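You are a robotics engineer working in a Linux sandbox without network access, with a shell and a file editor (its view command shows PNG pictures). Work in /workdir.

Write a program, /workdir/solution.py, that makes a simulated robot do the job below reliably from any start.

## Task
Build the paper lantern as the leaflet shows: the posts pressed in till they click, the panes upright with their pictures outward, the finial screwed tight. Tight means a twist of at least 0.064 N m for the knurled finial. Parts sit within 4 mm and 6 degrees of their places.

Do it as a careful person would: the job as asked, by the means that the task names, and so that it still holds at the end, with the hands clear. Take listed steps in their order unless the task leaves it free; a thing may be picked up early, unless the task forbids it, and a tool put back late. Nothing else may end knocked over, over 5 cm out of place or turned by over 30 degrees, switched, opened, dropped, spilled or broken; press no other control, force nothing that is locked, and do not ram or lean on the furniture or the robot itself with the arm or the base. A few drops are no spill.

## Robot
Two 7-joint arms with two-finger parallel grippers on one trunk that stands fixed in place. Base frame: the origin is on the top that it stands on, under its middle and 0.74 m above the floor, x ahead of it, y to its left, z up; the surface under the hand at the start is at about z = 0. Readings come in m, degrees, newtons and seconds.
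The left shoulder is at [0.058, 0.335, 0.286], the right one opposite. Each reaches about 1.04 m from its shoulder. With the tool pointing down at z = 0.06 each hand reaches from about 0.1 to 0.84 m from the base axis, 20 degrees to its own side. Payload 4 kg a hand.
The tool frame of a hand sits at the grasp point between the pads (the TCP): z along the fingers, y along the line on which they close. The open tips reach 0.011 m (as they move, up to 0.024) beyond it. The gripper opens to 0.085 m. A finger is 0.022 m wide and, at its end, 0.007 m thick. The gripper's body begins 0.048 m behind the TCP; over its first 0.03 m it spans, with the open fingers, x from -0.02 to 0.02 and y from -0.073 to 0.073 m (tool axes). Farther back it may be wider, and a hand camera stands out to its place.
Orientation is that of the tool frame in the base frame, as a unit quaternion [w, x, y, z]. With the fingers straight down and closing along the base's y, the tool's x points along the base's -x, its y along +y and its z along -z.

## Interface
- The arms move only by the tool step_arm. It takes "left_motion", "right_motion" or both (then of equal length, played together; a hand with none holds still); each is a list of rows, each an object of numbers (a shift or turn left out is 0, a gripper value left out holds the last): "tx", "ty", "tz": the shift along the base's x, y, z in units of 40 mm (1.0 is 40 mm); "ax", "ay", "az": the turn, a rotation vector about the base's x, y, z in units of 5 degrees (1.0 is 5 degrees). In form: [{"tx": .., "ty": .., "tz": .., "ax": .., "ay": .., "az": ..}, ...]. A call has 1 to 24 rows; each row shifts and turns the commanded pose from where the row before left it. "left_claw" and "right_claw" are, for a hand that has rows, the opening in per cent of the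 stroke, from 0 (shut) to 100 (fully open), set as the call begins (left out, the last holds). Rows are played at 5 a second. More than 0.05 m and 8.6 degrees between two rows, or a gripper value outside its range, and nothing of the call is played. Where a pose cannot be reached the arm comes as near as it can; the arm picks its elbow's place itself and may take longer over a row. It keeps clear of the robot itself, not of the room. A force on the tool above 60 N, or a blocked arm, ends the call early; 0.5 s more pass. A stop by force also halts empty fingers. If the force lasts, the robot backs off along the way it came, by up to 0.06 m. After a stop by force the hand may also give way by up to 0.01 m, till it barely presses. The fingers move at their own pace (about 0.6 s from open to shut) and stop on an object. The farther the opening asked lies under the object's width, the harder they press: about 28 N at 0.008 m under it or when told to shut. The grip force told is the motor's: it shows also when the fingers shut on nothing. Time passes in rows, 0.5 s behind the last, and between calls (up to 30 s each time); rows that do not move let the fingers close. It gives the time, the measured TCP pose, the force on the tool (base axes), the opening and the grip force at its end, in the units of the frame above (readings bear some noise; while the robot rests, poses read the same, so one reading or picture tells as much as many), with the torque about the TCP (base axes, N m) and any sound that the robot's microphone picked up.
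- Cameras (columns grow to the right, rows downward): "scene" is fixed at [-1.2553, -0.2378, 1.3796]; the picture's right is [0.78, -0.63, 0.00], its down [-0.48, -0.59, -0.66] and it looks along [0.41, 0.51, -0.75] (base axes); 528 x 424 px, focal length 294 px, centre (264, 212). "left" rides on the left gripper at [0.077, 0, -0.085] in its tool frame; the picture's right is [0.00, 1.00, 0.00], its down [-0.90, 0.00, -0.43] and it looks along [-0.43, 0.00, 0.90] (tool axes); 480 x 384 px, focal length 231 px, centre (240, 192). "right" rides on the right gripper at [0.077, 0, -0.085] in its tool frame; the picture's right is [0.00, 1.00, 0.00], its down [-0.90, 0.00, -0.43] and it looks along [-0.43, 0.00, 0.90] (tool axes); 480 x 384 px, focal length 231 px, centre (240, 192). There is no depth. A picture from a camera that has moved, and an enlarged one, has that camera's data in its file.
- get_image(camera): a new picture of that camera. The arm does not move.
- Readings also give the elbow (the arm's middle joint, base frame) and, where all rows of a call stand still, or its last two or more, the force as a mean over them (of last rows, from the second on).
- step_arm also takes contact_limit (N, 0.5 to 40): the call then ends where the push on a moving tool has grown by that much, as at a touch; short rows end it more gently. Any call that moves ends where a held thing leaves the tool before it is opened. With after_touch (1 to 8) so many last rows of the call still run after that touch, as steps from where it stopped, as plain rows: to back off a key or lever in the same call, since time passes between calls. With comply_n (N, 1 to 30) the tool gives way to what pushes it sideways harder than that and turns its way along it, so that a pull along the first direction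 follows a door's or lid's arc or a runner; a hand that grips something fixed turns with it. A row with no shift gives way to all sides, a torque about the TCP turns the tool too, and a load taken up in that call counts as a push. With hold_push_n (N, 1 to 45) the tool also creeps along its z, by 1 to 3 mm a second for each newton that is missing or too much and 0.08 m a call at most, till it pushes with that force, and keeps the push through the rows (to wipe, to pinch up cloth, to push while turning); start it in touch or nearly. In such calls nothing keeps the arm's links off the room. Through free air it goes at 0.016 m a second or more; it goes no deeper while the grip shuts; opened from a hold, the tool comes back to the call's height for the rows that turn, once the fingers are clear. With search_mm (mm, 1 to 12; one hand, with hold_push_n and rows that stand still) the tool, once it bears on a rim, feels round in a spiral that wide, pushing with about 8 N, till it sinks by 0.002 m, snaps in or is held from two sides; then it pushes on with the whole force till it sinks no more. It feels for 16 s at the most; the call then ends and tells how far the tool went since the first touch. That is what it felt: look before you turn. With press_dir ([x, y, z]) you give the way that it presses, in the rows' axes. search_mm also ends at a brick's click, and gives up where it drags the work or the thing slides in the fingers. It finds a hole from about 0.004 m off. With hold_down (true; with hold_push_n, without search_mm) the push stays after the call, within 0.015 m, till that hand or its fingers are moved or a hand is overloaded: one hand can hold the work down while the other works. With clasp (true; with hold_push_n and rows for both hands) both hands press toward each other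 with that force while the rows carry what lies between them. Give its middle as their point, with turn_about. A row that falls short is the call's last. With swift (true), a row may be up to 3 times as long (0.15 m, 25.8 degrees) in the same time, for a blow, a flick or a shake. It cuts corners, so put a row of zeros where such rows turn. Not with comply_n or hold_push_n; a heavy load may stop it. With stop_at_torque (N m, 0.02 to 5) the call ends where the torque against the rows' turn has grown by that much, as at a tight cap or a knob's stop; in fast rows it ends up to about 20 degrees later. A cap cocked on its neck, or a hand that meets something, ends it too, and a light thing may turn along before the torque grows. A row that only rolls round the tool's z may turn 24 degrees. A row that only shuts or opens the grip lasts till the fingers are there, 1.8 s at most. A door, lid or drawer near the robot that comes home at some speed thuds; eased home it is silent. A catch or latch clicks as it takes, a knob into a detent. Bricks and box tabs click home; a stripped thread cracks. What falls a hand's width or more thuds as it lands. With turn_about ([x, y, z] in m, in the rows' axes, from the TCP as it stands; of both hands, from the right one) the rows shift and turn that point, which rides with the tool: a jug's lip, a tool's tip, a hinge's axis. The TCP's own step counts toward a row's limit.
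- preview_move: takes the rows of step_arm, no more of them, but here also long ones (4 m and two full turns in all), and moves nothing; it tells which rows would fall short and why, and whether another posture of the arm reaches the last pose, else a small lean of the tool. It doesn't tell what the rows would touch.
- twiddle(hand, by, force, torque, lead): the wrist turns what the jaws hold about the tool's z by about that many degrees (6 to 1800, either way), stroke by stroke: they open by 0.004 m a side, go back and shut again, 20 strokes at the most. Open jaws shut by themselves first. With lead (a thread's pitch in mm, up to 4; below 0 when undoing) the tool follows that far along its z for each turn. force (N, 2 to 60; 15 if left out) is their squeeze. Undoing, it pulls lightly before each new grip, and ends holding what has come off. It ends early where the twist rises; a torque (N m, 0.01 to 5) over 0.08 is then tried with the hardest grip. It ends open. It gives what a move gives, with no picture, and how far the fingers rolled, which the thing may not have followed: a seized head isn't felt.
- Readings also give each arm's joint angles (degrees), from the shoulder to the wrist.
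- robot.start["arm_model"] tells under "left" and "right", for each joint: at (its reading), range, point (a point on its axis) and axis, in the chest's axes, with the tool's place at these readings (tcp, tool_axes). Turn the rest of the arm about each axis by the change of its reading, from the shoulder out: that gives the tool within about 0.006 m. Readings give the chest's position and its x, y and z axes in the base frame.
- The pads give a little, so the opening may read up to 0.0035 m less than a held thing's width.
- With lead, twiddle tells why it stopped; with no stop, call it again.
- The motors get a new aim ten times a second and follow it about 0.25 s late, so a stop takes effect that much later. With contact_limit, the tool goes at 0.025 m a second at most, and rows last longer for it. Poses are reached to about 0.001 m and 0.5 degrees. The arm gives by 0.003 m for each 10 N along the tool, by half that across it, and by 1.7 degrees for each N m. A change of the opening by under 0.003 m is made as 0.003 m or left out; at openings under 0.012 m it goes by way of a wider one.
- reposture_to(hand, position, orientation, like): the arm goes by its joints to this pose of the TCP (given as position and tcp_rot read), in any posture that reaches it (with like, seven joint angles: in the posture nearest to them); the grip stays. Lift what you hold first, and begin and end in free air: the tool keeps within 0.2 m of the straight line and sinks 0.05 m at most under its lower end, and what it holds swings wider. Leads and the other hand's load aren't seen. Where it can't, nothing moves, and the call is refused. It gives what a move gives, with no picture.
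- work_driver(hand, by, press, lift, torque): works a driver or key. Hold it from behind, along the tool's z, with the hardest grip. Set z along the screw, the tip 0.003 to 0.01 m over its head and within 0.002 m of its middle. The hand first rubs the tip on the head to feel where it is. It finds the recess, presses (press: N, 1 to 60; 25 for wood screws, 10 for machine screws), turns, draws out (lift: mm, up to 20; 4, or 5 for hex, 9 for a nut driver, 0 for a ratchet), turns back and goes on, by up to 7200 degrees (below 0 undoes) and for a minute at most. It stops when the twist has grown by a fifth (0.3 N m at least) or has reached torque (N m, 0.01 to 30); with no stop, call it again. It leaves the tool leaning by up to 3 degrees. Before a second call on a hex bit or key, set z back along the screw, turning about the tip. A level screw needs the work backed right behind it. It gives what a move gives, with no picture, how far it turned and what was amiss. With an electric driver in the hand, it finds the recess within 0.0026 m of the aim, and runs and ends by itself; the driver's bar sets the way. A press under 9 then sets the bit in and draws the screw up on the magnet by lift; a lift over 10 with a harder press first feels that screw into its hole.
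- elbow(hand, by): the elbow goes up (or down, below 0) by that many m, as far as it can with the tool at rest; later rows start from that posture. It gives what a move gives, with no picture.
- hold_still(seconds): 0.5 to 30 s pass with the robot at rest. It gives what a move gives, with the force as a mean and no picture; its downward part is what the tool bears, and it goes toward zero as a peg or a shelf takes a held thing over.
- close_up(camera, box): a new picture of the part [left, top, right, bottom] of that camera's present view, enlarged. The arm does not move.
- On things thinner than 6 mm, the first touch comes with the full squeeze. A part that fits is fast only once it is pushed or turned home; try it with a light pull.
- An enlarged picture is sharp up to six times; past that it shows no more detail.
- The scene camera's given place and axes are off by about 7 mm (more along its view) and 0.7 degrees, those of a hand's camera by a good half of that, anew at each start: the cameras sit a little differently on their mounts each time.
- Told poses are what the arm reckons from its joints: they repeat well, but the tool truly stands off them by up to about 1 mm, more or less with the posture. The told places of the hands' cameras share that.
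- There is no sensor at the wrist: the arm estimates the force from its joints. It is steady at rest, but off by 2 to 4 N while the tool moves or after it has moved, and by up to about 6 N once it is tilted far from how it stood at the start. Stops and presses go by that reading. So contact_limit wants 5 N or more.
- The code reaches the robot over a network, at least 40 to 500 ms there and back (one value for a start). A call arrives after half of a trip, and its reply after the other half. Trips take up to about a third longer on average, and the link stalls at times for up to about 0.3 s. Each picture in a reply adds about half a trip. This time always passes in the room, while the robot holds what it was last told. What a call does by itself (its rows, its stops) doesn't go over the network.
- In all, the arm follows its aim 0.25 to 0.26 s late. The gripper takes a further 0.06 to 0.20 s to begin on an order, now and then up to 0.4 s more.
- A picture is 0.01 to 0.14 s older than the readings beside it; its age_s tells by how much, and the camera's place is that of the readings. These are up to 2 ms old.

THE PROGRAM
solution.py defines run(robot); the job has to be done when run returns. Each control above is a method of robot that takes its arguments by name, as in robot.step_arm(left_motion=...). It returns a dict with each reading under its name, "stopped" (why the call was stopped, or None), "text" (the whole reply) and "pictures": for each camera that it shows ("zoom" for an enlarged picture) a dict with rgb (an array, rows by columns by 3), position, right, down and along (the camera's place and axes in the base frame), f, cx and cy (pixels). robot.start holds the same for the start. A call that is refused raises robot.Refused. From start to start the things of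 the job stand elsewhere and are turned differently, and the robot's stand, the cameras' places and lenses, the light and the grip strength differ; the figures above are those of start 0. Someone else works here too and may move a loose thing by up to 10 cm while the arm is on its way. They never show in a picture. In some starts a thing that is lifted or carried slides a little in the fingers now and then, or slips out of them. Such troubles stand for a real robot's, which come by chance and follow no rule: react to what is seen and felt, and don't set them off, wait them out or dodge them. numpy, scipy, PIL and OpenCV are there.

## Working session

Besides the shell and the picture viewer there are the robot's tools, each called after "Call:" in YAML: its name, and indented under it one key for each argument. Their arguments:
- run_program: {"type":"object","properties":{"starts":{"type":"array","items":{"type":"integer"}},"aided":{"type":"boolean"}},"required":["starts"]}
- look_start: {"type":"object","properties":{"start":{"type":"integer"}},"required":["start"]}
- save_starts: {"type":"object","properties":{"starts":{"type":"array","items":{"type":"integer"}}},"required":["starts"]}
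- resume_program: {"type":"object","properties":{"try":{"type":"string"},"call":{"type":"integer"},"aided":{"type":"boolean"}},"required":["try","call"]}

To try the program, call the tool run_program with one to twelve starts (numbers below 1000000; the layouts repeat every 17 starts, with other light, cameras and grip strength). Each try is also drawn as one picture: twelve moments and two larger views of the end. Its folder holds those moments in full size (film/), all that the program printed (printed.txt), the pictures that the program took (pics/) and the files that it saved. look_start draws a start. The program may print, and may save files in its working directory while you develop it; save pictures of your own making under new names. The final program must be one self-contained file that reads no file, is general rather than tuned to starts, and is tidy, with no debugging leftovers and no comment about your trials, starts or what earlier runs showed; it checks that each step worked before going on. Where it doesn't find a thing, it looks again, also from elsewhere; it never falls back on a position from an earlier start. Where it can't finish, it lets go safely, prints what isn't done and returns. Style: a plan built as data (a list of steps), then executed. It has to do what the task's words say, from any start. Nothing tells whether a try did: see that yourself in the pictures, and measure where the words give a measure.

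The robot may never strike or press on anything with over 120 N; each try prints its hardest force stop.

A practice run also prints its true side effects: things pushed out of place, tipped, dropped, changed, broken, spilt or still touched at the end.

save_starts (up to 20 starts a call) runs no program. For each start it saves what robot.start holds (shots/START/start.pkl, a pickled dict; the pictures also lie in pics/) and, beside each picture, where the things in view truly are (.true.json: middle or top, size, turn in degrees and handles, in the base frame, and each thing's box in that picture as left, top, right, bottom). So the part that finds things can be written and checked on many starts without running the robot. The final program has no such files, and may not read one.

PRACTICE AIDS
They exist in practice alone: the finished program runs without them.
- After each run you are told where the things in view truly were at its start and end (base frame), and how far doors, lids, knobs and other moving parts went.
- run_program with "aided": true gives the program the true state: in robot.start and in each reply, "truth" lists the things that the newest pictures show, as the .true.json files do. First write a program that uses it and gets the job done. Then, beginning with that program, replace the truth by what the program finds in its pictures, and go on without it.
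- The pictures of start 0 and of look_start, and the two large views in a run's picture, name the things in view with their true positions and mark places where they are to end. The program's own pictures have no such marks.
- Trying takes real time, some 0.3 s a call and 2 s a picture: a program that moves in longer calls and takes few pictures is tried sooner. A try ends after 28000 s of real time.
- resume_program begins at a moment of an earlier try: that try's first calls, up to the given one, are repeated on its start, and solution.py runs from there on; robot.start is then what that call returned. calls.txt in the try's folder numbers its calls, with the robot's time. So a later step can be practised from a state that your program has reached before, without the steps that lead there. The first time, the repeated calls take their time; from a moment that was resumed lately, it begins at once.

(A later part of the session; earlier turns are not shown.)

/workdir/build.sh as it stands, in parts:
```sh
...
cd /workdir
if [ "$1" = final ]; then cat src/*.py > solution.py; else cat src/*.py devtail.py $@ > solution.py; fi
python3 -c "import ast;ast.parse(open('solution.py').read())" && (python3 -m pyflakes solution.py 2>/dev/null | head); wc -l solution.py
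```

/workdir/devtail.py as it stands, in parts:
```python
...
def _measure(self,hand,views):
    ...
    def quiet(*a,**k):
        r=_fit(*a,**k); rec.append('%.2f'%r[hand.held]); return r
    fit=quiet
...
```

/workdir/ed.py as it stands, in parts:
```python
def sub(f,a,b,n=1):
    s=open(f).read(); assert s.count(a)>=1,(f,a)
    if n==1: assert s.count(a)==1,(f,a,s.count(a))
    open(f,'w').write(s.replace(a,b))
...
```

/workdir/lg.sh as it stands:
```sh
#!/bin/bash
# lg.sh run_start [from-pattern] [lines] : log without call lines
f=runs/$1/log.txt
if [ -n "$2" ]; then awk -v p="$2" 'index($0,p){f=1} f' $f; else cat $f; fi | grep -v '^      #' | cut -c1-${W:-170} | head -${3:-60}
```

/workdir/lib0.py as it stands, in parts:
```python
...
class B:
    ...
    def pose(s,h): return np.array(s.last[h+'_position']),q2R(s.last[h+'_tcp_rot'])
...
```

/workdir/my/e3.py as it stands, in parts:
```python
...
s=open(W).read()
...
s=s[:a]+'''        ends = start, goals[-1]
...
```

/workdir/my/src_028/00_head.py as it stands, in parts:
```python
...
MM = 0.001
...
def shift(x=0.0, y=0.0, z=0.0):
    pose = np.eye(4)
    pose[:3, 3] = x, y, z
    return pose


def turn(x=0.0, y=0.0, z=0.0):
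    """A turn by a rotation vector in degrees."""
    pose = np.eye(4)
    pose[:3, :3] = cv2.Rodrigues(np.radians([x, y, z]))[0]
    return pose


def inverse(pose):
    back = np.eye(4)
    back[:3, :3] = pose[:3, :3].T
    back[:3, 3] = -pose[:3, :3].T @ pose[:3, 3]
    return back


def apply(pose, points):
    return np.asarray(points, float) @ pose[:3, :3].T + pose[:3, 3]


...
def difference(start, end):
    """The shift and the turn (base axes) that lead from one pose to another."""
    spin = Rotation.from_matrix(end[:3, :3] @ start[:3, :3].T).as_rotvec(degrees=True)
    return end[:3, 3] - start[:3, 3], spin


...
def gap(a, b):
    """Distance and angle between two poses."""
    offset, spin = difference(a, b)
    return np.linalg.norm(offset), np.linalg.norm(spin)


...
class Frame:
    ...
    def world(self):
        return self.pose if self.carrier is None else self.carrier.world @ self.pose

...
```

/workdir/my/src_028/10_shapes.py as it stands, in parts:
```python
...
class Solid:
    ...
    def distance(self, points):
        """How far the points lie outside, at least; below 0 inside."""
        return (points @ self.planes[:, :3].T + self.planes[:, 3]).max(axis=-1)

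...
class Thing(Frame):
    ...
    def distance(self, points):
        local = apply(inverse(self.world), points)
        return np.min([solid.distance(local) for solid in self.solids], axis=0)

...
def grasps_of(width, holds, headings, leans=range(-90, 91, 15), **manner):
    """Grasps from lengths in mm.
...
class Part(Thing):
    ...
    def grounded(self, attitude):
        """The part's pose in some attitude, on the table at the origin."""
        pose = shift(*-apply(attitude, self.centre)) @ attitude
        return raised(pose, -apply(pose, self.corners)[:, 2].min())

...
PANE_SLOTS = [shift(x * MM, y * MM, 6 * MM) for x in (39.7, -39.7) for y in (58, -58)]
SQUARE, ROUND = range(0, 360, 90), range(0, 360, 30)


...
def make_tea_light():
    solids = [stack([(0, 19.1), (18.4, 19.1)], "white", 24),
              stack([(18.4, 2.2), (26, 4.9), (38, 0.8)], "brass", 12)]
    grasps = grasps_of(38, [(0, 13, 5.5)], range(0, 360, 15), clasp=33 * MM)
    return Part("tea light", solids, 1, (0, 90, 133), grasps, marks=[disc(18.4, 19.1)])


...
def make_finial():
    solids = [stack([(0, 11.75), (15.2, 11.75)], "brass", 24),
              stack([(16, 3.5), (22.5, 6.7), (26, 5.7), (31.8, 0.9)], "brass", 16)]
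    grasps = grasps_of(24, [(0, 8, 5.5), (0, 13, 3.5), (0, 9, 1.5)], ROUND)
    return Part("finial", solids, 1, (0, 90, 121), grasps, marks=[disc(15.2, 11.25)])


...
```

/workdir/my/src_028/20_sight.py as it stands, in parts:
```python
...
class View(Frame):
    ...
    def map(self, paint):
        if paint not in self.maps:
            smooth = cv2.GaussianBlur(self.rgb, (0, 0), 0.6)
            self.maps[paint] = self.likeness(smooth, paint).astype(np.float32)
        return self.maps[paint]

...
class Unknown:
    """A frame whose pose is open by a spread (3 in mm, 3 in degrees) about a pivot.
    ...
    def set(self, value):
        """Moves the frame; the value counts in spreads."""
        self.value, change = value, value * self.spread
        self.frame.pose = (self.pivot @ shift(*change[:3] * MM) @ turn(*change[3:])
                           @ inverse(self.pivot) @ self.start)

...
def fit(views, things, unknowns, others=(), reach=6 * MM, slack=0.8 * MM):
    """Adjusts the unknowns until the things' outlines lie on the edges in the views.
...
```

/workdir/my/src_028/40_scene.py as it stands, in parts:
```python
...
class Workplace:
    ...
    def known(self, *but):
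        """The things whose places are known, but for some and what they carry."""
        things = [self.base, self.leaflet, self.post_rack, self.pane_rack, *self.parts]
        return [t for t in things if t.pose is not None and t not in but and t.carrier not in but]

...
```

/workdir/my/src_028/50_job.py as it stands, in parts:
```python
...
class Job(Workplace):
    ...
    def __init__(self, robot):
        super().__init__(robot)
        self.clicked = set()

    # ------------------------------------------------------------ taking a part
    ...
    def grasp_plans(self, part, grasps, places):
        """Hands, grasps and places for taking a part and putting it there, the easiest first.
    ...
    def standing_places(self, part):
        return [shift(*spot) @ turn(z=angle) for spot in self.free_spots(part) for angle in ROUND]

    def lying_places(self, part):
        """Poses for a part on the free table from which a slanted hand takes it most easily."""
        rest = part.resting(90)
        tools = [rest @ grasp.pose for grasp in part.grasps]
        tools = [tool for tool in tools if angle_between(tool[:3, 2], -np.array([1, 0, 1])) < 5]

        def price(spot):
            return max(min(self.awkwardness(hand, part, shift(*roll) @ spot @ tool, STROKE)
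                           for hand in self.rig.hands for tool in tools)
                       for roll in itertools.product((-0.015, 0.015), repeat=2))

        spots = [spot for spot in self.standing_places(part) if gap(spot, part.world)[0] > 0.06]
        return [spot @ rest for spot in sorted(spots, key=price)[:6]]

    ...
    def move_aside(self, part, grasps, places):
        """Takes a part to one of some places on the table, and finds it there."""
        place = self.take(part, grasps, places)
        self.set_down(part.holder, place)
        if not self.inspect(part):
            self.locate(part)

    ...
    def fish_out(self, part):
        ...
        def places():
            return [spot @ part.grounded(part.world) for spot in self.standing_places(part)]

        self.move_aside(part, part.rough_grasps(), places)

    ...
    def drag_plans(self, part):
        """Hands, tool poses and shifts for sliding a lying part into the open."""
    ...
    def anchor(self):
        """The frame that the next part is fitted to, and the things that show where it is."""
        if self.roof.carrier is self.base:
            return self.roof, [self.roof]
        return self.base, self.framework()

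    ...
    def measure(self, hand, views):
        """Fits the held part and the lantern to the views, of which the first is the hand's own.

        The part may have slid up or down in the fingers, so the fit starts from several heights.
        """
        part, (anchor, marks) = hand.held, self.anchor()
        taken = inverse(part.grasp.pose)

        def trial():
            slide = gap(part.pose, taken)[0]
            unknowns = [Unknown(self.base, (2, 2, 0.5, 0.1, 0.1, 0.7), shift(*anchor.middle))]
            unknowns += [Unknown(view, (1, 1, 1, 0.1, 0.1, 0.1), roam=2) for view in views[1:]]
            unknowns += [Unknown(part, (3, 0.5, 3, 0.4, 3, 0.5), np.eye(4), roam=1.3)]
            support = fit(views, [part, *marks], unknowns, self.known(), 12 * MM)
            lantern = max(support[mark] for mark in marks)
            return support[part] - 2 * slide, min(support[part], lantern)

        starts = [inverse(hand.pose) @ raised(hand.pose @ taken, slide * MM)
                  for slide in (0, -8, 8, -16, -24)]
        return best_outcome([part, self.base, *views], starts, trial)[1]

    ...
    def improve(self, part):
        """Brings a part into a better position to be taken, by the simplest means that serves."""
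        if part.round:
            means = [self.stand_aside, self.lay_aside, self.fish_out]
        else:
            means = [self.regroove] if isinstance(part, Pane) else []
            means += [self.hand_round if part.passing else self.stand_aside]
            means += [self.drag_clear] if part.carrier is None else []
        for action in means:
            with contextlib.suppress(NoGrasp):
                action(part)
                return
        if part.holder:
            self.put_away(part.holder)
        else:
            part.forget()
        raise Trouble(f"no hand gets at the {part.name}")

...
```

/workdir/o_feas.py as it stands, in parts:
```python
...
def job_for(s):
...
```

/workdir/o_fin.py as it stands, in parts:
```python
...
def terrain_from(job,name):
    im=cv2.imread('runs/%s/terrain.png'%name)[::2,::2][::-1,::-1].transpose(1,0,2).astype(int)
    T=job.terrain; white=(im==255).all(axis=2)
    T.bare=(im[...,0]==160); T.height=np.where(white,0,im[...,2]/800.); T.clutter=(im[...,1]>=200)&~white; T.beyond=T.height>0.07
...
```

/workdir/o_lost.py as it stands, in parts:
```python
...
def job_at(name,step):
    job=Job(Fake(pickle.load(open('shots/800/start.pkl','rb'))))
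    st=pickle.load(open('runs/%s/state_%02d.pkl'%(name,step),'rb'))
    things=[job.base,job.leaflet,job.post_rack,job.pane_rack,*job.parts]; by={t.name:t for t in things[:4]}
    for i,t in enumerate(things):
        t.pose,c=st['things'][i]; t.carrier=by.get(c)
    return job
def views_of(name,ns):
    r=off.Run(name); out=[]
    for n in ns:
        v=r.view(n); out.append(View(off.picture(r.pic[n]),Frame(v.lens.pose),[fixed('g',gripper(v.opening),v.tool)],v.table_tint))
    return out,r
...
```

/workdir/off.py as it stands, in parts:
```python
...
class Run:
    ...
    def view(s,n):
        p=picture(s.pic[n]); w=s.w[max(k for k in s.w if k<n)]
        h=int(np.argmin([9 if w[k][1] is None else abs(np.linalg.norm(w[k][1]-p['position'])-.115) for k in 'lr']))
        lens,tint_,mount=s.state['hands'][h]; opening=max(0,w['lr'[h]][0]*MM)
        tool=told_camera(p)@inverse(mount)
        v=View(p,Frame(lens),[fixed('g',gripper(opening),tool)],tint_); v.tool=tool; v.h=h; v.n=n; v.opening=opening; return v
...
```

```bash
cd /workdir; sed -n 280,325p runs/025_start178/log.txt | cut -c1-200; sed -n 1,60p off.py
```

```text
   track059 t464 tea light 0.92 (293.7 113.9 39.4|y-4.6 t94.0) [294.  95.  38.] r0.22 views 2 call 280 cpu1.9 true [([0.294, 0.094, 0.038], 91)]
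      #282 t468.0 step l n3 {'left_claw': 100.0} P[332.8, 92.9, 228.5] F[1.8, -1.0, 2.6] w85.3/0 J-1,18,-57,110,23,59,-66 
      #285 t472.0 step l n13 {'left_claw': 100.0} P[284.1, 57.6, 228.3] F[1.5, 0.0, 1.0] w85.3/0 J-10,35,-87,111,36,66,11 
   search tea light (294.2 64.9 0.0|y0.0 t0.0) -0.29
   search tea light (275.2 64.9 18.9|y0.0 t90.0) -0.29
   search tea light (280.3 64.9 26.5|y180.0 t133.0) -0.29
      #288 t477.3 step l n16 {'left_claw': 100.0} P[208.0, 130.0, 208.8] F[0.3, -0.8, 1.6] w85.3/0 J-6,46,-117,133,53,81,66 
   track060 t477 tea light 0.89 (293.5 112.9 39.3|y2.3 t92.4) [294.  94.  39.] r0.07 views 3 call 289 cpu3.7 true [([0.294, 0.094, 0.038], 91)]
   TROUBLE t477 no hand can take the tea light where it is
  > rearrange tea light t477
   TROUBLE t477 no hand can take the tea light where it is
   TROUBLE t477 no hand can take the tea light where it is
  > drag_clear tea light t477
      #291 t491.0 step l n24  P[319.1, 432.1, 353.5] F[0.7, -1.5, 1.5] w85.3/0 J-93,30,-109,99,28,94,-17 
      #292 t494.1 step l n12  P[368.9, 570.3, 419.0] F[0.9, -1.3, 1.4] w85.3/0 J-82,21,-70,74,22,98,-73 
      #293 t498.1 repo l n0 {'hand': 'left', 'position': [0.37, 0.5701365594782837, 0.42], 'orientation': [-0.0123407149398269, 0.7069990853988242, 0.7069990853988243, 0.0123407149398269], 'like': [-3
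      #295 t504.0 step r n24 {'right_claw': 0.0} P[297.4, 68.7, 182.0] F[0.9, -2.9, 0.1] w0.0/26 J31,36,-45,93,28,63,-1 
      #296 t505.3 step r n3 {'right_claw': 0.0} P[294.5, 95.2, 132.2] F[0.6, 0.3, -0.1] w0.0/26 J35,42,-44,92,33,59,1 
      #297 t506.5 step r n3  P[294.9, 94.2, 93.5] F[0.8, -1.6, 1.1] w0.0/26 J36,45,-42,95,36,54,-1 
      #298 t509.0 step r n9 {'contact_limit': 5.0} P[294.5, 94.7, 81.3] F[-0.9, -1.7, 2.6] w0.0/26 J36,46,-41,95,37,52,-2 stopped in row 9 (right hand): the force on the tool changed by as much as was
      #299 t510.4 step r n4 {'hold_push_n': 7} P[294.7, 94.5, 81.0] F[-1.8, -2.4, 8.2] w0.0/26 J36,46,-41,96,37,52,-2 
      #300 t515.9 step r n24 {'hold_push_n': 7} P[388.9, 93.6, 37.2] F[-0.2, -0.9, -0.3] w0.0/25 J31,55,-38,86,39,53,9 
      #301 t519.4 step r n14 {'hold_push_n': 7} P[440.6, 95.3, 24.1] F[-6.7, -2.9, 9.6] w0.0/26 J29,59,-38,78,39,56,15 
      #302 t521.0 step r n5  P[443.0, 93.7, 80.2] F[1.3, -1.6, -2.1] w0.0/25 J28,55,-39,76,36,62,18 
      #304 t526.7 step r n24  P[375.7, -516.1, 395.3] F[0.9, -0.4, -2.4] w0.0/25 J-30,6,-0,84,1,89,-46 
      #305 t528.0 step r n3  P[370.3, -568.5, 419.1] F[0.6, 0.4, -0.3] w0.0/26 J-34,10,4,75,1,94,-53 
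      #307 t531.4 step l n11 {'left_claw': 100.0} P[454.1, 129.9, 309.8] F[0.7, -0.6, 0.4] w85.3/0 J17,24,-26,79,20,86,-125 
      #310 t537.5 step l n24 {'left_claw': 100.0} P[372.9, 77.3, 297.3] F[1.5, -0.5, 1.0] w85.3/0 J-11,30,-75,92,28,79,45 
      #311 t539.5 step l n7 {'left_claw': 100.0} P[352.1, 64.4, 294.8] F[1.2, -0.8, 1.4] w85.3/0 J-8,38,-87,92,38,86,79 
   track061 t540 tea light 0.89 (298.6 114.3 39.3|y1.0 t91.7) [299.  95.  39.] r0.22 views 2 call 312 cpu2.1 true [([0.3, 0.094, 0.039], 91)]
      #314 t543.9 step l n4 {'left_claw': 100.0} P[261.6, 85.9, 227.7] F[-0.2, 0.1, 1.2] w85.3/0 J-13,38,-91,112,35,71,69 
      #317 t547.9 step l n13 {'left_claw': 100.0} P[316.4, 61.8, 228.2] F[0.2, 1.4, -0.1] w85.3/0 J-1,19,-59,110,19,56,-6 
   search tea light (299.2 65.4 0.0|y0.0 t0.0) -0.29
   search tea light (280.2 65.4 18.9|y0.0 t90.0) -0.29
   search tea light (285.3 65.4 26.5|y180.0 t133.0) -0.29
      #320 t554.2 step l n21 {'left_claw': 100.0} P[317.9, 185.8, 208.0] F[0.8, -1.4, 1.9] w85.3/0 J-8,6,-27,123,-12,51,-91 
   track062 t554 tea light 0.93 (299.0 113.7 39.2|y-1.6 t91.9) [300.  95.  39.] r0.07 views 3 call 321 cpu3.7 true [([0.3, 0.094, 0.039], 91)]
   TROUBLE t554 no hand can take the tea light where it is
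  > rearrange tea light t554
   TROUBLE t554 no hand can take the tea light where it is
   TROUBLE t554 no hand can take the tea light where it is
  > drag_clear tea light t554
      #323 t566.0 step l n11  P[369.8, 569.9, 419.3] F[0.4, 0.1, 1.0] w85.3/0 J-35,10,2,75,1,94,-53 
      #325 t572.5 step r n24 {'right_claw': 0.0} P[303.3, 69.9, 181.9] F[-1.0, -2.1, 0.6] w0.0/26 J30,36,-45,92,28,64,0 
      #326 t574.5 step r n3 {'right_claw': 0.0} P[300.6, 96.1, 131.3] F[0.6, -2.1, -1.5] w0.0/26 J34,43,-44,92,33,60,2 
      #327 t575.8 step r n3  P[299.6, 95.6, 93.3] F[0.4, -2.1, -0.7] w0.0/25 J35,46,-42,94,36,54,-0 
# offline access to the pictures of runs
from dv import *
import json,os,re
def picture(f):
    d=json.load(open(f[:-4]+'.json')); d['rgb']=cv2.imread(f)[...,::-1]; return d
class Run:
    def __init__(s,name):
        s.dir='runs/'+name; s.name=name
        s.state=pickle.load(open(sorted(glob.glob(s.dir+'/state_*.pkl'))[-1],'rb'))
        s.truth=pickle.load(open(s.dir+'/truth.pkl','rb'))
        ns=[int(l.split()[0]) for l in open(s.dir+'/calls.txt') if 'get_image' in l or 'close_up' in l]
        fs=sorted((f for f in glob.glob(s.dir+'/pics/*.png') if not os.path.basename(f).startswith('000')),key=lambda f:int(os.path.basename(f).split('_')[0]))
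        s.pic=dict(zip(ns,fs)); s.w={}; w={'l':(85.,None),'r':(85.,None)}
        for l in open(s.dir+'/log.txt'):
            m=re.match(r'\s+#(\d+) t\S+ \w+ (\w) .* P(\[.*?\]) .* w([-\d.]+)\S* J',l)
            if m: w=dict(w); w[m[2]]=(float(m[4]),np.array(eval(m[3]))*MM); s.w[int(m[1])]=w
    def view(s,n):
        p=picture(s.pic[n]); w=s.w[max(k for k in s.w if k<n)]
        h=int(np.argmin([9 if w[k][1] is None else abs(np.linalg.norm(w[k][1]-p['position'])-.115) for k in 'lr']))
        lens,tint_,mount=s.state['hands'][h]; opening=max(0,w['lr'[h]][0]*MM)
        tool=told_camera(p)@inverse(mount)
        v=View(p,Frame(lens),[fixed('g',gripper(opening),tool)],tint_); v.tool=tool; v.h=h; v.n=n; v.opening=opening; return v
    def at(s,name,n):
        T=s.truth.get(name,{}); k=[k for k in T if k<=n]
        return T[max(k)] if k else []
```

```bash
cd /workdir; cat ed.py; cat > o_meas.py <<'E'
from o_lost import *
name='028_start209'
job=job_at(name,8); r=off.Run(name)
print([n for n in r.pic if 215<n<232])
views,_=views_of(name,[222,225])
hand=job.rig.hands[1]; hand.pose=r.view(222).tool
part=job.posts[3]
g=min(part.grasps,key=lambda g:np.dot(gap(hand.pose@inverse(g.pose),shift(.2567,-.0438,.042)@turn(z=90)),(1,MM)))
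def reset():
    part.grasp=g; part.pose=inverse(g.pose); part.carrier=hand; hand.held=part
    job.base.pose=shift(.3017,.0012,.0016)
    for v,p in zip(views,P0): v.pose=p
P0=[v.pose for v in views]
reset(); t=time.time(); s=job.measure(hand,views); print(s,time.time()-t,job.base.pose[:3,3]*1e3,part.world[:3,3]*1e3,difference(P0[1],views[1].pose))
E
python3 o_meas.py
```

```text
def sub(f,a,b,n=1):
    s=open(f).read(); assert s.count(a)>=1,(f,a)
    if n==1: assert s.count(a)==1,(f,a,s.count(a))
    open(f,'w').write(s.replace(a,b))
H,S,V,A,W,J=['src/%s.py'%n for n in('00_head','10_shapes','20_sight','30_hand','40_scene','50_job')]
[218, 222, 225]
0.7368421052631579 1.0502598285675049 [305.72067624   1.77699689   1.67495808] [259.14432495 -44.04422569  44.51869789] (array([0.00137208, 0.00026948, 0.00056585]), array([-0.09003582,  0.02757597, -0.01732934]))
```

```bash
cd /workdir; python3 - <<'E'
from ed import *
sub(J,'''        taken = inverse(part.grasp.pose)

        def trial():
            slide = gap(part.pose, taken)[0]
            unknowns = [Unknown(self.base, (2, 2, 0.5, 0.1, 0.1, 0.7), shift(*anchor.middle))]
            unknowns += [Unknown(view, (1, 1, 1, 0.1, 0.1, 0.1), roam=2) for view in views[1:]]
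''','''        taken, pivot = inverse(part.grasp.pose), shift(*anchor.middle)
        fit(views[:1], marks, [Unknown(self.base, (2, 2, 0.5, 0, 0, 0.7), pivot)], self.known())

        def trial():
            slide = gap(part.pose, taken)[0]
            unknowns = [Unknown(self.base, (2, 2, 0.5, 0.1, 0.1, 0.7), pivot, roam=0)]
            unknowns += [Unknown(view, (1, 1, 1, 0.1, 0.1, 0.1), roam=2) for view in views[1:]]
''')
E
python3 o_meas.py
```

```text
[218, 222, 225]
0.8380281690140845 1.01841139793396 [301.21324148   1.32635885   1.10566269] [259.21756743 -44.41124467  44.15182433] (array([-0.00084618, -0.0005145 ,  0.0006682 ]), array([-0.08442259,  0.22846179, -0.08404543]))
```

```bash
cd /workdir; python3 - <<'E'
from ed import *
sub(J,'''        fit(views[:1], marks, [Unknown(self.base, (2, 2, 0.5, 0, 0, 0.7), pivot)], self.known())
''','''        rough = Unknown(self.base, (2, 2, 0, 0, 0, 0.7), pivot)
        fit(views[:1], marks, [rough], self.known(), 8 * MM)
''')
sub(J,'''        if part.round:
            means = [self.stand_aside, self.lay_aside, self.fish_out]
        else:''','''        if part.round:
            last_resorts = sorted([self.drag_clear, self.fish_out], key=self.used.__getitem__)
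            means = [self.stand_aside, self.lay_aside, *last_resorts]
        else:''')
sub(J,'''            with contextlib.suppress(NoGrasp):
                action(part)
                return
        if part.holder:''','''            with contextlib.suppress(NoGrasp):
                self.used[action] += 1
                action(part)
                return
        if part.holder:''')
sub(J,'''        self.clicked = set()
''','''        self.clicked, self.used = set(), collections.Counter()
''')
sub('devtail.py',"rec.append('%.2f'%r[hand.held])","rec.append('%.2f'%r.get(hand.held,0))")
E
python3 o_meas.py; W=190 ./lg.sh 028_start221 'STEP spoil tea' 200 | grep -v "search\|home_in" | cut -c1-150 | sed -n 1,90p
```

```text
[218, 222, 225]
0.8415492957746479 0.9338188171386719 [301.19808494   1.35669861   1.17733319] [259.19857556 -44.38300237  44.17229321] (array([-0.00088145, -0.00053761,  0.00096392]), array([-0.07429247,  0.21141645, -0.08220994]))
STEP spoil tea t315 call 252
   grasp tea light left pick (338.0 8.0 30.0|y-90.0 t180.0) strain 0.20 place (338.0 8.0 180.0|y-90.0 t180.0) strain 0.00 cpu0.5
   fit046 t324 tea light 0.98 (338.1 7.0 0.1|y0.0 t0.0) | tea l[0.1,-1.0,0.1,0,0,0] cpu0.0
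   fit047 t330 tea light 0.96 (337.9 7.5 0.2|y0.0 t0.0) | tea l[-0.2,0.5,0.2,0,0,0] cpu0.0
   DROP tea light (290.2 156.0 176.6|y-105.0 t15.8)
STEP setting in the tea light t344 call 271
   fit048 t351 tea light 0.52 (282.7 140.4 10.6|y-44.7 t5.2) base 0.83  post 0.91  post 0.85  post 0.89  post 0.88  | base[-0.6,-1.1,-0.2,-0.2,0.1,0.1
   TROUBLE t351 the tea light does not sit right
   TROUBLE t351 no hand can take the tea light where it is
  > stand_aside tea light t351
   TROUBLE t351 no hand can take the tea light where it is
  > lay_aside tea light t351
   TROUBLE t351 no hand can take the tea light where it is
  > fish_out tea light t351
   TROUBLE t351 no hand can take the tea light where it is
   TROUBLE t351 no hand gets at the tea light
   track049 t365 tea light 0.87 (241.7 71.1 18.4|y-80.8 t92.4) [223.  69.  18.] r0.22 views 2 call 283 cpu1.7 true [([0.223, 0.07, 0.018], 91)]
   fit050 t374 tea light 0.19 (240.8 72.1 -0.2|y0.0 t0.0) | tea l[6.0,-0.5,-0.2,0,0,0] cpu0.1
   fit051 t374 tea light 0.72 (223.6 69.4 18.9|y6.1 t90.0) | tea l[3.6,-1.3,-0.1,0,0,-6.7] cpu0.1
   fit052 t374 tea light 0.34 (225.8 68.6 26.5|y-169.3 t133.0) | tea l[0.5,-1.5,0,0,0,4.3] cpu0.1
   TROUBLE t374 no hand can take the tea light where it is
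  > stand_aside tea light t374
   TROUBLE t374 no hand can take the tea light where it is
  > lay_aside tea light t374
   TROUBLE t374 no hand can take the tea light where it is
  > fish_out tea light t374
   grasp tea light left pick (243.2 59.6 32.4|y-135.0 t150.0) strain 0.00 place (456.5 230.1 32.5|y-105.0 t150.0) strain 0.00 cpu2.7
   fit053 t385 tea light 0.81 (223.4 69.0 18.7|y6.5 t90.0) | tea l[-0.2,-0.2,-0.2,0,0,0.4] cpu0.0
   fit054 t390 tea light 0.79 (223.9 69.9 18.9|y7.4 t90.0) | tea l[0.5,1.2,0.2,0,0,0.9] cpu0.0
   TROUBLE t396 the fingers missed the tea light
   track055 t404 tea light 0.85 (251.4 54.7 18.3|y-107.7 t91.8) [233.  60.  18.] r0.22 views 2 call 307 cpu1.6 true [([0.233, 0.06, 0.019], 91)]
   fit056 t412 tea light 0.32 (248.7 54.0 -0.0|y0.0 t0.0) | tea l[1.6,-2.0,0,0,0,0] cpu0.1
   fit057 t412 tea light 0.83 (250.9 54.6 18.9|y163.5 t90.0) | tea l[-0.4,-0.1,0,0,0,-3.1] cpu0.1
   fit058 t412 tea light 0.30 (234.7 59.9 26.5|y163.6 t133.0) | tea l[-3.1,1.9,0,0,0,-0.9] cpu0.1
   TROUBLE t412 no hand can take the tea light where it is
  > stand_aside tea light t412
   TROUBLE t412 no hand can take the tea light where it is
  > lay_aside tea light t412
   TROUBLE t412 no hand can take the tea light where it is
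  > fish_out tea light t412
   grasp tea light left pick (230.2 51.4 32.5|y-135.0 t150.0) strain 0.00 place (487.5 161.4 32.5|y-135.0 t150.0) strain 0.00 cpu1.9
   fit059 t422 tea light 0.75 (251.6 54.6 18.8|y164.6 t90.0) | tea l[0.6,-0.4,-0.2,0,0,1.1] cpu0.0
   fit060 t426 tea light 0.73 (251.8 55.3 18.9|y164.9 t90.0) | tea l[0.2,0.7,0.2,0,0,0.2] cpu0.0
   fit061 t446 tea light 0.17 (500.9 168.4 -0.1|y0.0 t0.0) | tea l[0.9,-1.6,-0.1,0,0,0] cpu0.1
   fit062 t446 tea light 0.80 (509.7 164.6 18.8|y163.2 t90.0) | tea l[1.5,-1.9,-0.1,0,0,3.0] cpu0.1
   fit063 t446 tea light 0.28 (511.1 164.0 26.4|y-22.1 t133.0) | tea l[4.2,-0.8,-0.1,0,0,-1.6] cpu0.1
   TROUBLE t446 no hand can take the tea light where it is
  > stand_aside tea light t446
   TROUBLE t446 no hand can take the tea light where it is
  > lay_aside tea light t446
   grasp tea light left pick (497.2 168.3 35.8|y-16.8 t180.0) strain 0.00 place (447.0 565.2 35.9|y120.0 t180.0) strain 0.05 cpu0.1
   fit064 t454 tea light 0.81 (509.1 164.7 18.8|y163.0 t90.0) | tea l[-0.6,0.2,0,0,0,-0.1] cpu0.0
   fit065 t458 tea light 0.72 (508.9 164.5 18.9|y162.9 t90.0) | tea l[-0.1,-0.1,0.1,0,0,-0.1] cpu0.0
   fit066 t481 tea light 0.20 (444.0 569.7 0.2|y0.0 t0.0) | tea l[-2.0,3.7,0.2,0,0,0] cpu0.1
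   fit067 t481 tea light 0.68 (449.3 562.1 19.0|y120.8 t90.0) | tea l[1.6,0.4,0.1,0,0,-1.0] cpu0.1
   fit068 t481 tea light 0.31 (439.3 580.1 26.5|y115.2 t133.0) | tea l[-2.8,5.5,0,0,0,-4.6] cpu0.1
   track069 t486 tea light 0.96 (440.0 577.9 19.5|y28.3 t92.0) [450. 562.  19.] r0.07 views 3 call 357 cpu3.3 true [([0.449, 0.562, 0.019], 91)]
   TROUBLE t486 no hand can take the tea light where it is
  > stand_aside tea light t486
   grasp tea light left pick (452.3 555.6 30.6|y-55.9 t132.9) strain 0.00 place (261.5 -351.5 25.0|y-45.0 t135.0) strain 0.33 cpu1.1
   fit070 t511 tea light 0.84 (439.8 578.1 19.3|y29.0 t91.4) | tea l[-0.2,0.2,0,-0.8,0.3,0.1] cpu0.0
   fit071 t514 tea light 0.93 (440.4 577.3 19.9|y29.0 t91.3) | tea l[0.5,-0.7,0.6,0,-0.4,-0.1] cpu0.0
   fit072 t554 tea light 0.99 (270.6 -361.5 0.0|y0.0 t0.0) | tea l[-1.4,0.5,0,0,0,0] cpu0.1
   fit073 t554 tea light 0.15 (273.6 -359.9 18.9|y-168.1 t90.0) | tea l[1.0,2.2,-0.1,0,0,-6.7] cpu0.1
   fit074 t554 tea light 0.40 (265.1 -356.5 26.5|y117.1 t133.0) | tea l[-2.6,-0.9,0,0,0,-9.1] cpu0.1
   TROUBLE t554 no hand can take the tea light where it is
  > stand_aside tea light t554
   grasp tea light left pick (269.4 -357.3 29.4|y-75.0 t165.0) strain 0.04 place (491.1 174.2 29.4|y-105.0 t165.0) strain 0.01 cpu0.5
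   fit075 t573 tea light 0.98 (271.4 -361.4 0.1|y0.0 t0.0) | tea l[0.8,0.1,0.1,0,0,0] cpu0.1
   fit076 t578 tea light 0.94 (271.2 -361.0 0.2|y0.0 t0.0) | tea l[-0.2,0.4,0.1,0,0,0] cpu0.1
   fit077 t612 tea light 0.99 (489.8 171.3 0.0|y0.0 t0.0) | tea l[1.8,-0.7,0,0,0,0] cpu0.1
   fit078 t612 tea light 0.16 (486.1 173.1 18.9|y-51.9 t90.0) | tea l[-2.1,-1.9,-0.1,0,0,-5.9] cpu0.1
   fit079 t612 tea light 0.37 (487.5 163.3 26.4|y-123.4 t133.0) | tea l[1.2,-1.1,-0.1,0,0,-0.8] cpu0.1
   grasp tea light left pick (489.8 171.3 30.0|y-0.0 t180.0) strain 0.04 place (282.3 140.6 50.8|y-44.7 t179.9) strain 0.74 cpu3.8
   fit080 t618 tea light 0.97 (489.2 170.9 0.0|y0.0 t0.0) | tea l[-0.6,-0.3,0,0,0,0] cpu0.0
   fit081 t622 tea light 0.94 (488.9 170.8 0.1|y0.0 t0.0) | tea l[-0.3,-0.2,0.1,0,0,0] cpu0.0
   fit082 t628 base 0.91 (283.8 141.2 0.8|y-44.5 t0.1) post 0.81  post 0.73  post 0.91  post 0.90  | base[1.4,0.7,0,0,0,0.2] cpu0.1
   meas083 t640 tea light 0.86 (284.8 140.5 42.1|y-44.3 t0.3) 0.86/0.49/0.87/0.87/0.31 inhand [0.2, 0.1, -0.8] [0.0, 0.1, -0.0] base (283.8 141.1 2.1|
   fit084 t649 tea light 0.99 (284.4 140.6 21.0|y-44.6 t0.7) base 0.71  post 0.86  post 0.88  post 0.88  post 0.77  | base[0.2,-0.1,-0.6,-0.1,-0.1,0.1
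STEP spoil tea t649 call 458
   grasp tea light right pick (284.1 140.7 51.0|y45.4 t179.3) strain 0.00 place (284.1 140.7 201.0|y45.4 t179.3) strain 0.00 cpu0.8
   fit085 t663 tea light 0.98 (283.8 140.5 20.7|y-44.6 t0.7) | tea l[-0.4,-0.5,-0.2,0,0,0] cpu0.0
   fit086 t667 tea light 0.94 (283.0 140.0 20.6|y-44.6 t0.7) | tea l[-0.2,-0.9,-0.1,0,0,0] cpu0.0
   DROP tea light (269.7 152.1 176.0|y-0.3 t14.9)
STEP setting in the tea light t679 call 476
   fit087 t696 tea light 0.33 (287.0 139.8 14.9|y-44.6 t4.4) base 0.91  post 0.88  post 0.87  post 0.82  post 0.93  | base[0.6,1.2,-0.9,0.2,0,0] View[
   fit088 t710 base 0.56 (283.8 140.9 -0.5|y45.5 t0.0) | base[4.1,-0.1,-0.5,0,0,-1.4] cpu0.1
   fit089 t715 tea light 0.31 (286.2 139.1 14.7|y-44.6 t4.5) base 0.88  post 0.87  post 0.86  post 0.85  post 0.92  | base[0.1,-0.1,1.3,0,0,0] View[-0
   TROUBLE t715 the tea light is not seen in its place
   track090 t725 tea light 0.92 (359.8 -52.1 24.6|y-21.2 t133.4) [373. -49.  12.] r0.22 views 2 call 511 cpu1.6 true [([0.371, -0.047, 0.014], 133)]
```

```bash
cd /workdir; grep -n "STEP\|DROP" runs/028_start221/log.txt | tail -8; W=150 ./lg.sh 028_start221 'track090' 2000 | grep -v "search\|home_in\|no hand can take" | awk 'NR>60' | grep -v "^   fit.* 0\.[0-4][0-9] (" | sed -n 1,50p
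```

```text
245:STEP pressing in post 4 t278 call 225
270:STEP spoil tea t315 call 252
284:   DROP tea light (290.2 156.0 176.6|y-105.0 t15.8)
288:STEP setting in the tea light t344 call 271
497:STEP spoil tea t649 call 458
510:   DROP tea light (269.7 152.1 176.0|y-0.3 t14.9)
514:STEP setting in the tea light t679 call 476
2016:STEP letting go t3214 call 1793
  > stand_aside tea light t1058
  > lay_aside tea light t1058
  > fish_out tea light t1058
   grasp tea light right pick (401.4 53.2 28.1|y0.0 t180.0) strain 0.00 place (400.0 56.4 29.3|y0.0 t180.0) strain 0.00 cpu2.0
   fit129 t1074 tea light 0.97 (396.5 61.3 25.9|y-102.1 t132.6) | tea l[-1.7,0.9,0.6,-0.6,0.2,0] cpu0.0
   fit130 t1078 tea light 0.90 (396.8 61.0 27.2|y-101.6 t132.9) | tea l[0.3,-0.2,1.2,0.2,0.5,0] cpu0.0
   track134 t1109 tea light 0.97 (398.2 60.3 25.9|y-100.4 t133.3) [401.  47.  13.] r0.07 views 3 call 710 cpu2.9 true [([0.401, 0.048, 0.013], 133)]
  > stand_aside tea light t1109
  > lay_aside tea light t1109
  > fish_out tea light t1109
   grasp tea light right pick (401.3 53.2 28.5|y-0.0 t180.0) strain 0.00 place (400.0 56.4 29.3|y-0.0 t180.0) strain 0.00 cpu1.9
   fit135 t1133 tea light 0.97 (397.0 61.1 25.9|y-100.8 t132.5) | tea l[-1.2,0.6,0.2,-0.7,-0.1,-0.1] cpu0.0
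   fit136 t1137 tea light 0.92 (396.9 61.0 26.7|y-100.7 t133.0) | tea l[-0.2,0,0.7,0.4,0.2,-0.3] cpu0.0
   track140 t1168 tea light 0.99 (397.6 61.7 25.4|y-110.0 t133.2) [401.  48.  12.] r0.07 views 3 call 739 cpu2.9 true [([0.4, 0.049, 0.013], 133)]
  > stand_aside tea light t1168
  > lay_aside tea light t1168
  > fish_out tea light t1168
   grasp tea light right pick (400.7 54.7 28.0|y-0.0 t180.0) strain 0.00 place (400.0 56.4 29.3|y-0.0 t180.0) strain 0.00 cpu1.7
   fit141 t1187 tea light 0.96 (396.4 62.4 26.1|y-112.7 t132.7) | tea l[-1.2,0.5,0.8,-0.2,-1.5,-1.4] cpu0.0
   fit142 t1191 tea light 0.91 (396.7 62.6 27.0|y-113.9 t132.9) | tea l[0.2,0.3,0.9,0.3,-0.5,-0.9] cpu0.0
   fit145 t1217 tea light 0.98 (396.0 62.2 26.1|y103.5 t133.0) | tea l[-0.8,-1.3,-0.4,0,0,-16.3] cpu0.1
  > stand_aside tea light t1217
  > lay_aside tea light t1217
  > fish_out tea light t1217
   grasp tea light right pick (399.2 55.1 28.8|y-0.0 t180.0) strain 0.00 place (400.0 56.4 29.2|y-0.0 t180.0) strain 0.00 cpu1.9
   fit146 t1235 tea light 0.97 (394.5 62.6 26.0|y103.4 t133.0) | tea l[-1.5,0.3,-0.1,0,0,-0.1] cpu0.0
   fit147 t1238 tea light 0.90 (394.3 62.4 26.4|y102.6 t133.0) | tea l[-0.4,-0.2,0.4,0,0,-0.8] cpu0.0
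   fit150 t1264 tea light 0.97 (397.9 62.5 26.2|y103.4 t133.0) | tea l[-0.9,-3.1,-0.3,0,0,-22.8] cpu0.1
  > stand_aside tea light t1264
  > lay_aside tea light t1264
  > fish_out tea light t1264
   grasp tea light right pick (401.1 55.4 28.9|y-0.0 t180.0) strain 0.00 place (400.0 56.4 29.2|y-0.0 t180.0) strain 0.00 cpu2.0
   fit151 t1279 tea light 0.97 (396.5 62.8 26.0|y103.1 t133.0) | tea l[-1.5,0.3,-0.1,0,0,-0.3] cpu0.0
   fit152 t1283 tea light 0.90 (396.0 62.9 26.5|y102.2 t133.0) | tea l[-0.7,0.1,0.5,0,0,-0.9] cpu0.1
   track156 t1313 tea light 0.97 (398.0 61.8 25.2|y-100.3 t133.3) [401.  48.  12.] r0.07 views 3 call 816 cpu3.1 true [([0.401, 0.049, 0.013], 133)]
   TROUBLE t1313 no hand can bring the tea light to its place
  > stand_aside tea light t1313
  > lay_aside tea light t1313
  > fish_out tea light t1313
   grasp tea light right pick (401.2 54.8 27.9|y0.0 t180.0) strain 0.00 place (400.0 56.4 29.3|y0.0 t180.0) strain 0.00 cpu1.8
   fit157 t1337 tea light 0.97 (396.8 62.5 25.8|y-100.7 t132.6) | tea l[-1.2,0.5,0.8,-0.6,-0.1,-0.2] cpu0.0
   fit158 t1341 tea light 0.91 (396.7 62.4 27.0|y-100.7 t132.9) | tea l[-0.2,0,1.0,0.3,0.2,-0.2] cpu0.0
   track162 t1371 tea light 0.99 (397.6 62.0 25.5|y165.8 t133.2) [401.  49.  13.] r0.07 views 3 call 845 cpu2.9 true [([0.4, 0.05, 0.013], 133)]
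  > stand_aside tea light t1371
  > lay_aside tea light t1371
  > fish_out tea light t1371
   grasp tea light right pick (400.9 55.0 28.2|y0.0 t180.0) strain 0.00 place (400.0 56.4 29.2|y0.0 t180.0) strain 0.00 cpu1.8
   fit163 t1390 tea light 0.97 (396.1 62.7 26.1|y163.9 t132.6) | tea l[-1.5,0.6,0.7,-0.2,-1.7,-1.7] cpu0.0
   fit164 t1395 tea light 0.92 (396.2 62.7 27.0|y164.6 t132.9) | tea l[0.1,0.1,0.8,0,1.0,0.6] cpu0.0
   fit167 t1420 tea light 0.99 (396.9 61.2 26.1|y104.5 t133.0) | tea l[-1.7,-2.2,-0.3,0,0,-21.7] cpu0.1
```

```bash
cd /workdir; cat o_mc.py; cat o_tea.py | head -40; cat o_fin.py | head -30
```

```text
import sys; sys.argv,args=sys.argv[:1],sys.argv[1:]
from o_feas import *
import time,os,collections
from multiprocessing import Pool
phase=args[0]; N=int(args[1])
def setup(i):
    rng=np.random.default_rng(i); job,T=job_for(i%17); f=job.finial
    if phase=='end':
        for j in range(4): job.posts[j].pose,job.posts[j].carrier=SOCKETS[j],job.base
        job.tea_light.pose,job.tea_light.carrier=TEA_LIGHT_PLACE,job.base
        for p,side in zip(job.panes.values(),('back','left','right','front')): p.pose,p.carrier=PANE_PLACES[side],job.base
        job.roof.pose,job.roof.carrier=ROOF_PLACE,job.base
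        c,r=job.base.middle,.22
    else:
        if 'knurled finial' not in T: return
        c,r=np.array(T['knurled finial'][0]['centre']),.1
    for _ in range(500):
        a=rng.uniform(0,6.283); d=r*np.sqrt(rng.random())
        P=shift(c[0]+d*np.cos(a),c[1]+d*np.sin(a))@turn(z=rng.uniform(0,360))@f.resting(rng.choice([90,90,121]))
        if min(o.distance(apply(P,f.corners)).min() for o in job.known(f)+job.rig.stand)>float(os.environ.get('GAP',0))*MM and P[0,3]>0.02: f.pose=P; return job
def ok(job,grasps): return next(job.grasp_plans(job.finial,grasps,[raised(job.finial.world,.2)]),None) is not None
H=[(0, 8, 5.5), (0, 13, 3.5), (0, 9, 1.5)]
def one(i):
    job=setup(i)
    if not job: return
    f=job.finial
    if ok(job,f.grasps): return 'direct',''
    t0=time.time()
    if ok(job,f.rough_grasps()): return 'rough','%.0f'%(time.time()-t0)
    near=min(job.known(f)+job.rig.stand,key=lambda o:o.distance(f.extent).min())
    info='%s %.0f t%.0f'%(near.name,near.distance(f.extent).min()*1000,angle_between(f.world[:3,2],UP))
    return ('drag' if next(job.drag_plans(f),None) else 'none'),info
with Pool() as p: R=[r for r in p.map(one,range(N),1) if r]
print(collections.Counter(r[0] for r in R))
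for k in('rough','drag','none'): print(k,sorted(r[1] for r in R if r[0]==k))
from o_fin import *
job=job_at('027_start215',9); terrain_from(job,'027_start215'); t=job.tea_light; b=job.base.world
rng=np.random.default_rng(0); import collections; C=collections.Counter(); bad=[]
for k in range(50):
    tilt=rng.choice([0,0,12,90,133])
    while True:
        xy=rng.uniform(-.055,.055,2); P=b@shift(*xy,.026)@turn(z=rng.uniform(0,360))@t.resting(tilt)
        if min(p.distance(apply(P,t.corners)).min() for p in job.posts)>0: break
    t.pose=P; t.carrier=None
    ok=lambda g:next(job.grasp_plans(t,g,[raised(t.world,.2)]),None) is not None
    r='direct' if ok(t.grasps) else 'rough' if ok(t.rough_grasps()) else 'none'; C[r]+=1
    if r=='none': bad.append((int(tilt),(xy*1000).round().tolist()))
print(C,bad)
t.pose=shift(.325,.003,.0255); print(ok(t.rough_grasps()))
job=job_at('027_start209',4); terrain_from(job,'027_start209'); f=job.finial
f.pose=shift(.3988,.5243,.0118)@turn(z=119.9)@turn(y=90)
t0=time.time(); print([ps(p) for p in job.lying_places(f)],time.time()-t0)
from o_lost import *
def terrain_from(job,name):
    im=cv2.imread('runs/%s/terrain.png'%name)[::2,::2][::-1,::-1].transpose(1,0,2).astype(int)
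    T=job.terrain; white=(im==255).all(axis=2)
    T.bare=(im[...,0]==160); T.height=np.where(white,0,im[...,2]/800.); T.clutter=(im[...,1]>=200)&~white; T.beyond=T.height>0.07
if __name__=='__main__':
    job=job_at('027_start209',4); terrain_from(job,'027_start209'); f=job.finial
    print(np.round(job.free_spots(f),2).tolist())
    f.pose=shift(.3988,.5243,.0118)@turn(z=119.9)@turn(y=90)
    print(ps(f.pose), f.middle)
    for hand in job.rig.hands[:1]:
        for g in f.grasps:
            p=g.on(f); u=job.unease(hand,p)
            if u<math.inf and abs(p[2,1])<.1:
                t=job.taking_price(hand,f,g)
                if angle_between(p[:3,2],-UP)>25: print(ps(p),'cam z %.2f'%p[2,0],g.price,'%.2f'%u,t,np.round([clearance(p,g.open_width,[o])[0]*1000 for o in (job.terrain,f)],1))
    for p in job.lying_places(f): print(ps(p))
```

```bash
cd /workdir; python3 - <<'E'
from ed import *
sub(S,'''    grasps = grasps_of(38, [(0, 13, 5.5)], range(0, 360, 15), clasp=33 * MM)''','''    grasps = grasps_of(38, [(0, 13, 5.5)], range(0, 360, 15), ALL_LEANS, clasp=33 * MM)''')
sub(S,'''[(0, 8, 5.5), (0, 13, 3.5), (0, 9, 1.5)], ROUND)''','''[(0, 8, 5.5), (0, 13, 3.5), (0, 9, 1.5)], ROUND, ALL_LEANS)''')
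sub(S,'''SQUARE, ROUND = range(0, 360, 90), range(0, 360, 30)
''','''SQUARE, ROUND, ALL_LEANS = range(0, 360, 90), range(0, 360, 30), range(-135, 136, 15)
''')
sub(J,'''    def lying_places(self, part):''','''    def other_places(self, part):
        return [spot for spot in self.standing_places(part) if gap(spot, part.world)[0] > 0.06]

    def lying_places(self, part):''')
sub(J,'''        spots = [spot for spot in self.standing_places(part) if gap(spot, part.world)[0] > 0.06]
        return [spot @ rest for spot in sorted(spots, key=price)[:6]]''','''        return [spot @ rest for spot in sorted(self.other_places(part), key=price)[:6]]''')
sub(J,'''for spot in self.standing_places(part)]

        self.move_aside(part, part.rough''','''for spot in self.other_places(part)]

        self.move_aside(part, part.rough''')
E
cat o_feas.py | head -40
cat > o_chain.py <<'E'
import sys; sys.argv,args=sys.argv[:1],sys.argv[1:]
from o_feas import *
import time,os,collections
from multiprocessing import Pool
def one(i):
    rng=np.random.default_rng(i); job,T=job_for(i%17); f=job.finial if args[0]=='f' else job.tea_light
    key='knurled finial' if args[0]=='f' else 'battery tea light'
    if key not in T: return
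    c,r=np.array(T[key][0]['centre']),.12
    for _ in range(500):
        a=rng.uniform(0,6.283); d=r*np.sqrt(rng.random()); k=rng.integers(1,3)
        P=shift(c[0]+d*np.cos(a),c[1]+d*np.sin(a))@turn(z=rng.uniform(0,360))@f.rests[k]
        if min(o.distance(apply(P,f.corners)).min() for o in job.known(f)+job.rig.stand)>0 and P[0,3]>0.02: f.pose=P; break
    out=str(k)+':'; t0=time.time()
    for _ in range(5):
        if f.upright: break
        for tag,g,pl in (('S',lambda:f.grasps,lambda:job.standing_places(f)),('L',lambda:f.grasps,lambda:job.lying_places(f)),('F',f.rough_grasps,lambda:[s@f.grounded(f.world) for s in job.other_places(f)])):
            p=next(job.grasp_plans(f,g(),pl()),None)
            if p: f.pose=p[2]; out+=tag; break
        else: out+='-'+'D'*bool(next(job.drag_plans(f),None)); break
    return out
with Pool() as p: R=[r for r in p.map(one,range(int(args[1])),1) if r]
print(sorted(collections.Counter(R).items()))
E
time python3 o_chain.py t 60; time python3 o_chain.py f 60
```

```text
# offline: which parts have a grasp plan in which layout
import glob,pickle,sys,numpy as np,json
exec(''.join(open(f).read() for f in sorted(glob.glob('src/*.py'))))
def truth(s):
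    T={}
    def add(t):
        k=(t['name'],)
        for u in T.get(t['name'],[]):
            if np.linalg.norm(np.subtract(u['centre'],t['centre']))<.01: return
        T.setdefault(t['name'],[]).append(t)
    for d in glob.glob('shots/*'):
        if int(d.split('/')[1])%17==s:
            for f in glob.glob(d+'/pics/*.true.json'):
                for t in json.load(open(f))['things']: add(t)
    for f in glob.glob('runs/*_start*/truth.pkl'):
        if int(f.split('start')[1].split('/')[0])%17==s:
            for name,h in pickle.load(open(f,'rb')).items():
                if h and min(h)<30 and (name not in T or 'post'in name):
                    for n in h:
                        if n<30:
                            for t in h[n]: add(t)
    return T
class Fake:
    class Refused(Exception): pass
    def __init__(s,start): s.start=start
def job_for(s):
    job=Job(Fake(pickle.load(open('shots/%d/start.pkl'%s,'rb')))); T=truth(s)
    def P(t,off=0): return shift(*t['centre'][:2])@turn(z=t['yaw']+off)
    job.base.pose=P(T['lantern base'][0],90)
    job.leaflet.pose=P(min(T['leaflet'],key=lambda t:abs(t['centre'][1])),90)
    for name,thing,off in(('pane rack',job.pane_rack,90),('post rack',job.post_rack,0),('lantern roof',job.roof,0),('battery tea light',job.tea_light,0)):
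        if name in T: thing.pose=P(T[name][0],off)
    for parts,rack,slots in job.racks():
        if rack.pose is None:
            ts=[t for k in T for t in T[k] if (k.endswith(' pane') if rack is job.pane_rack else k=='grooved post')]
            if len(ts)==4: rack.pose=shift(*np.mean([t['centre'][:2] for t in ts],0))@turn(z=ts[0]['yaw']+(90 if rack is job.pane_rack else 0))
            else: print('no',rack.name); continue
        for p,sl in zip(parts,slots): p.pose,p.carrier=sl,rack
    return job,T
if __name__=='__main__':
[('1:-', 8), ('1:-D', 20), ('2:-', 11), ('2:-D', 21)]
[('1:-', 12), ('1:-D', 15), ('2:-', 13), ('2:-D', 20)]
real	3m12.499s
user	6m18.261s
sys	0m0.295s

real	3m56.435s
user	7m40.856s
sys	0m0.300s
```

```bash
cd /workdir; python3 - <<'E'
from ed import *
sub('o_chain.py',"    key='knurled","""    from o_fin import terrain_from
    terrain_from(job,[d[5:-12] for d in sorted(glob.glob('runs/*/terrain.png')) if int(d.split('start')[1][:-12])%17==i%17][-1])
    key='knurled""")
sub('o_chain.py',"if min(o.distance","if job.terrain.distance(apply(P,f.corners)).min()>-.001 and min(o.distance")
E
time timeout 280 python3 o_chain.py t 40; time timeout 280 python3 o_chain.py f 40
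```

```text
[('1:FLLS', 1), ('1:FLS', 2), ('1:FS', 1), ('1:LLS', 1), ('1:LS', 11), ('1:S', 4), ('2:FLLS', 2), ('2:FLS', 6), ('2:LLS', 1), ('2:LS', 11)]
[('1:FLS', 1), ('1:LS', 9), ('1:S', 11), ('2:FLS', 5), ('2:LS', 14)]
real	1m50.247s
user	3m33.598s
sys	0m0.256s

real	1m55.907s
user	3m41.709s
sys	0m0.261s
```

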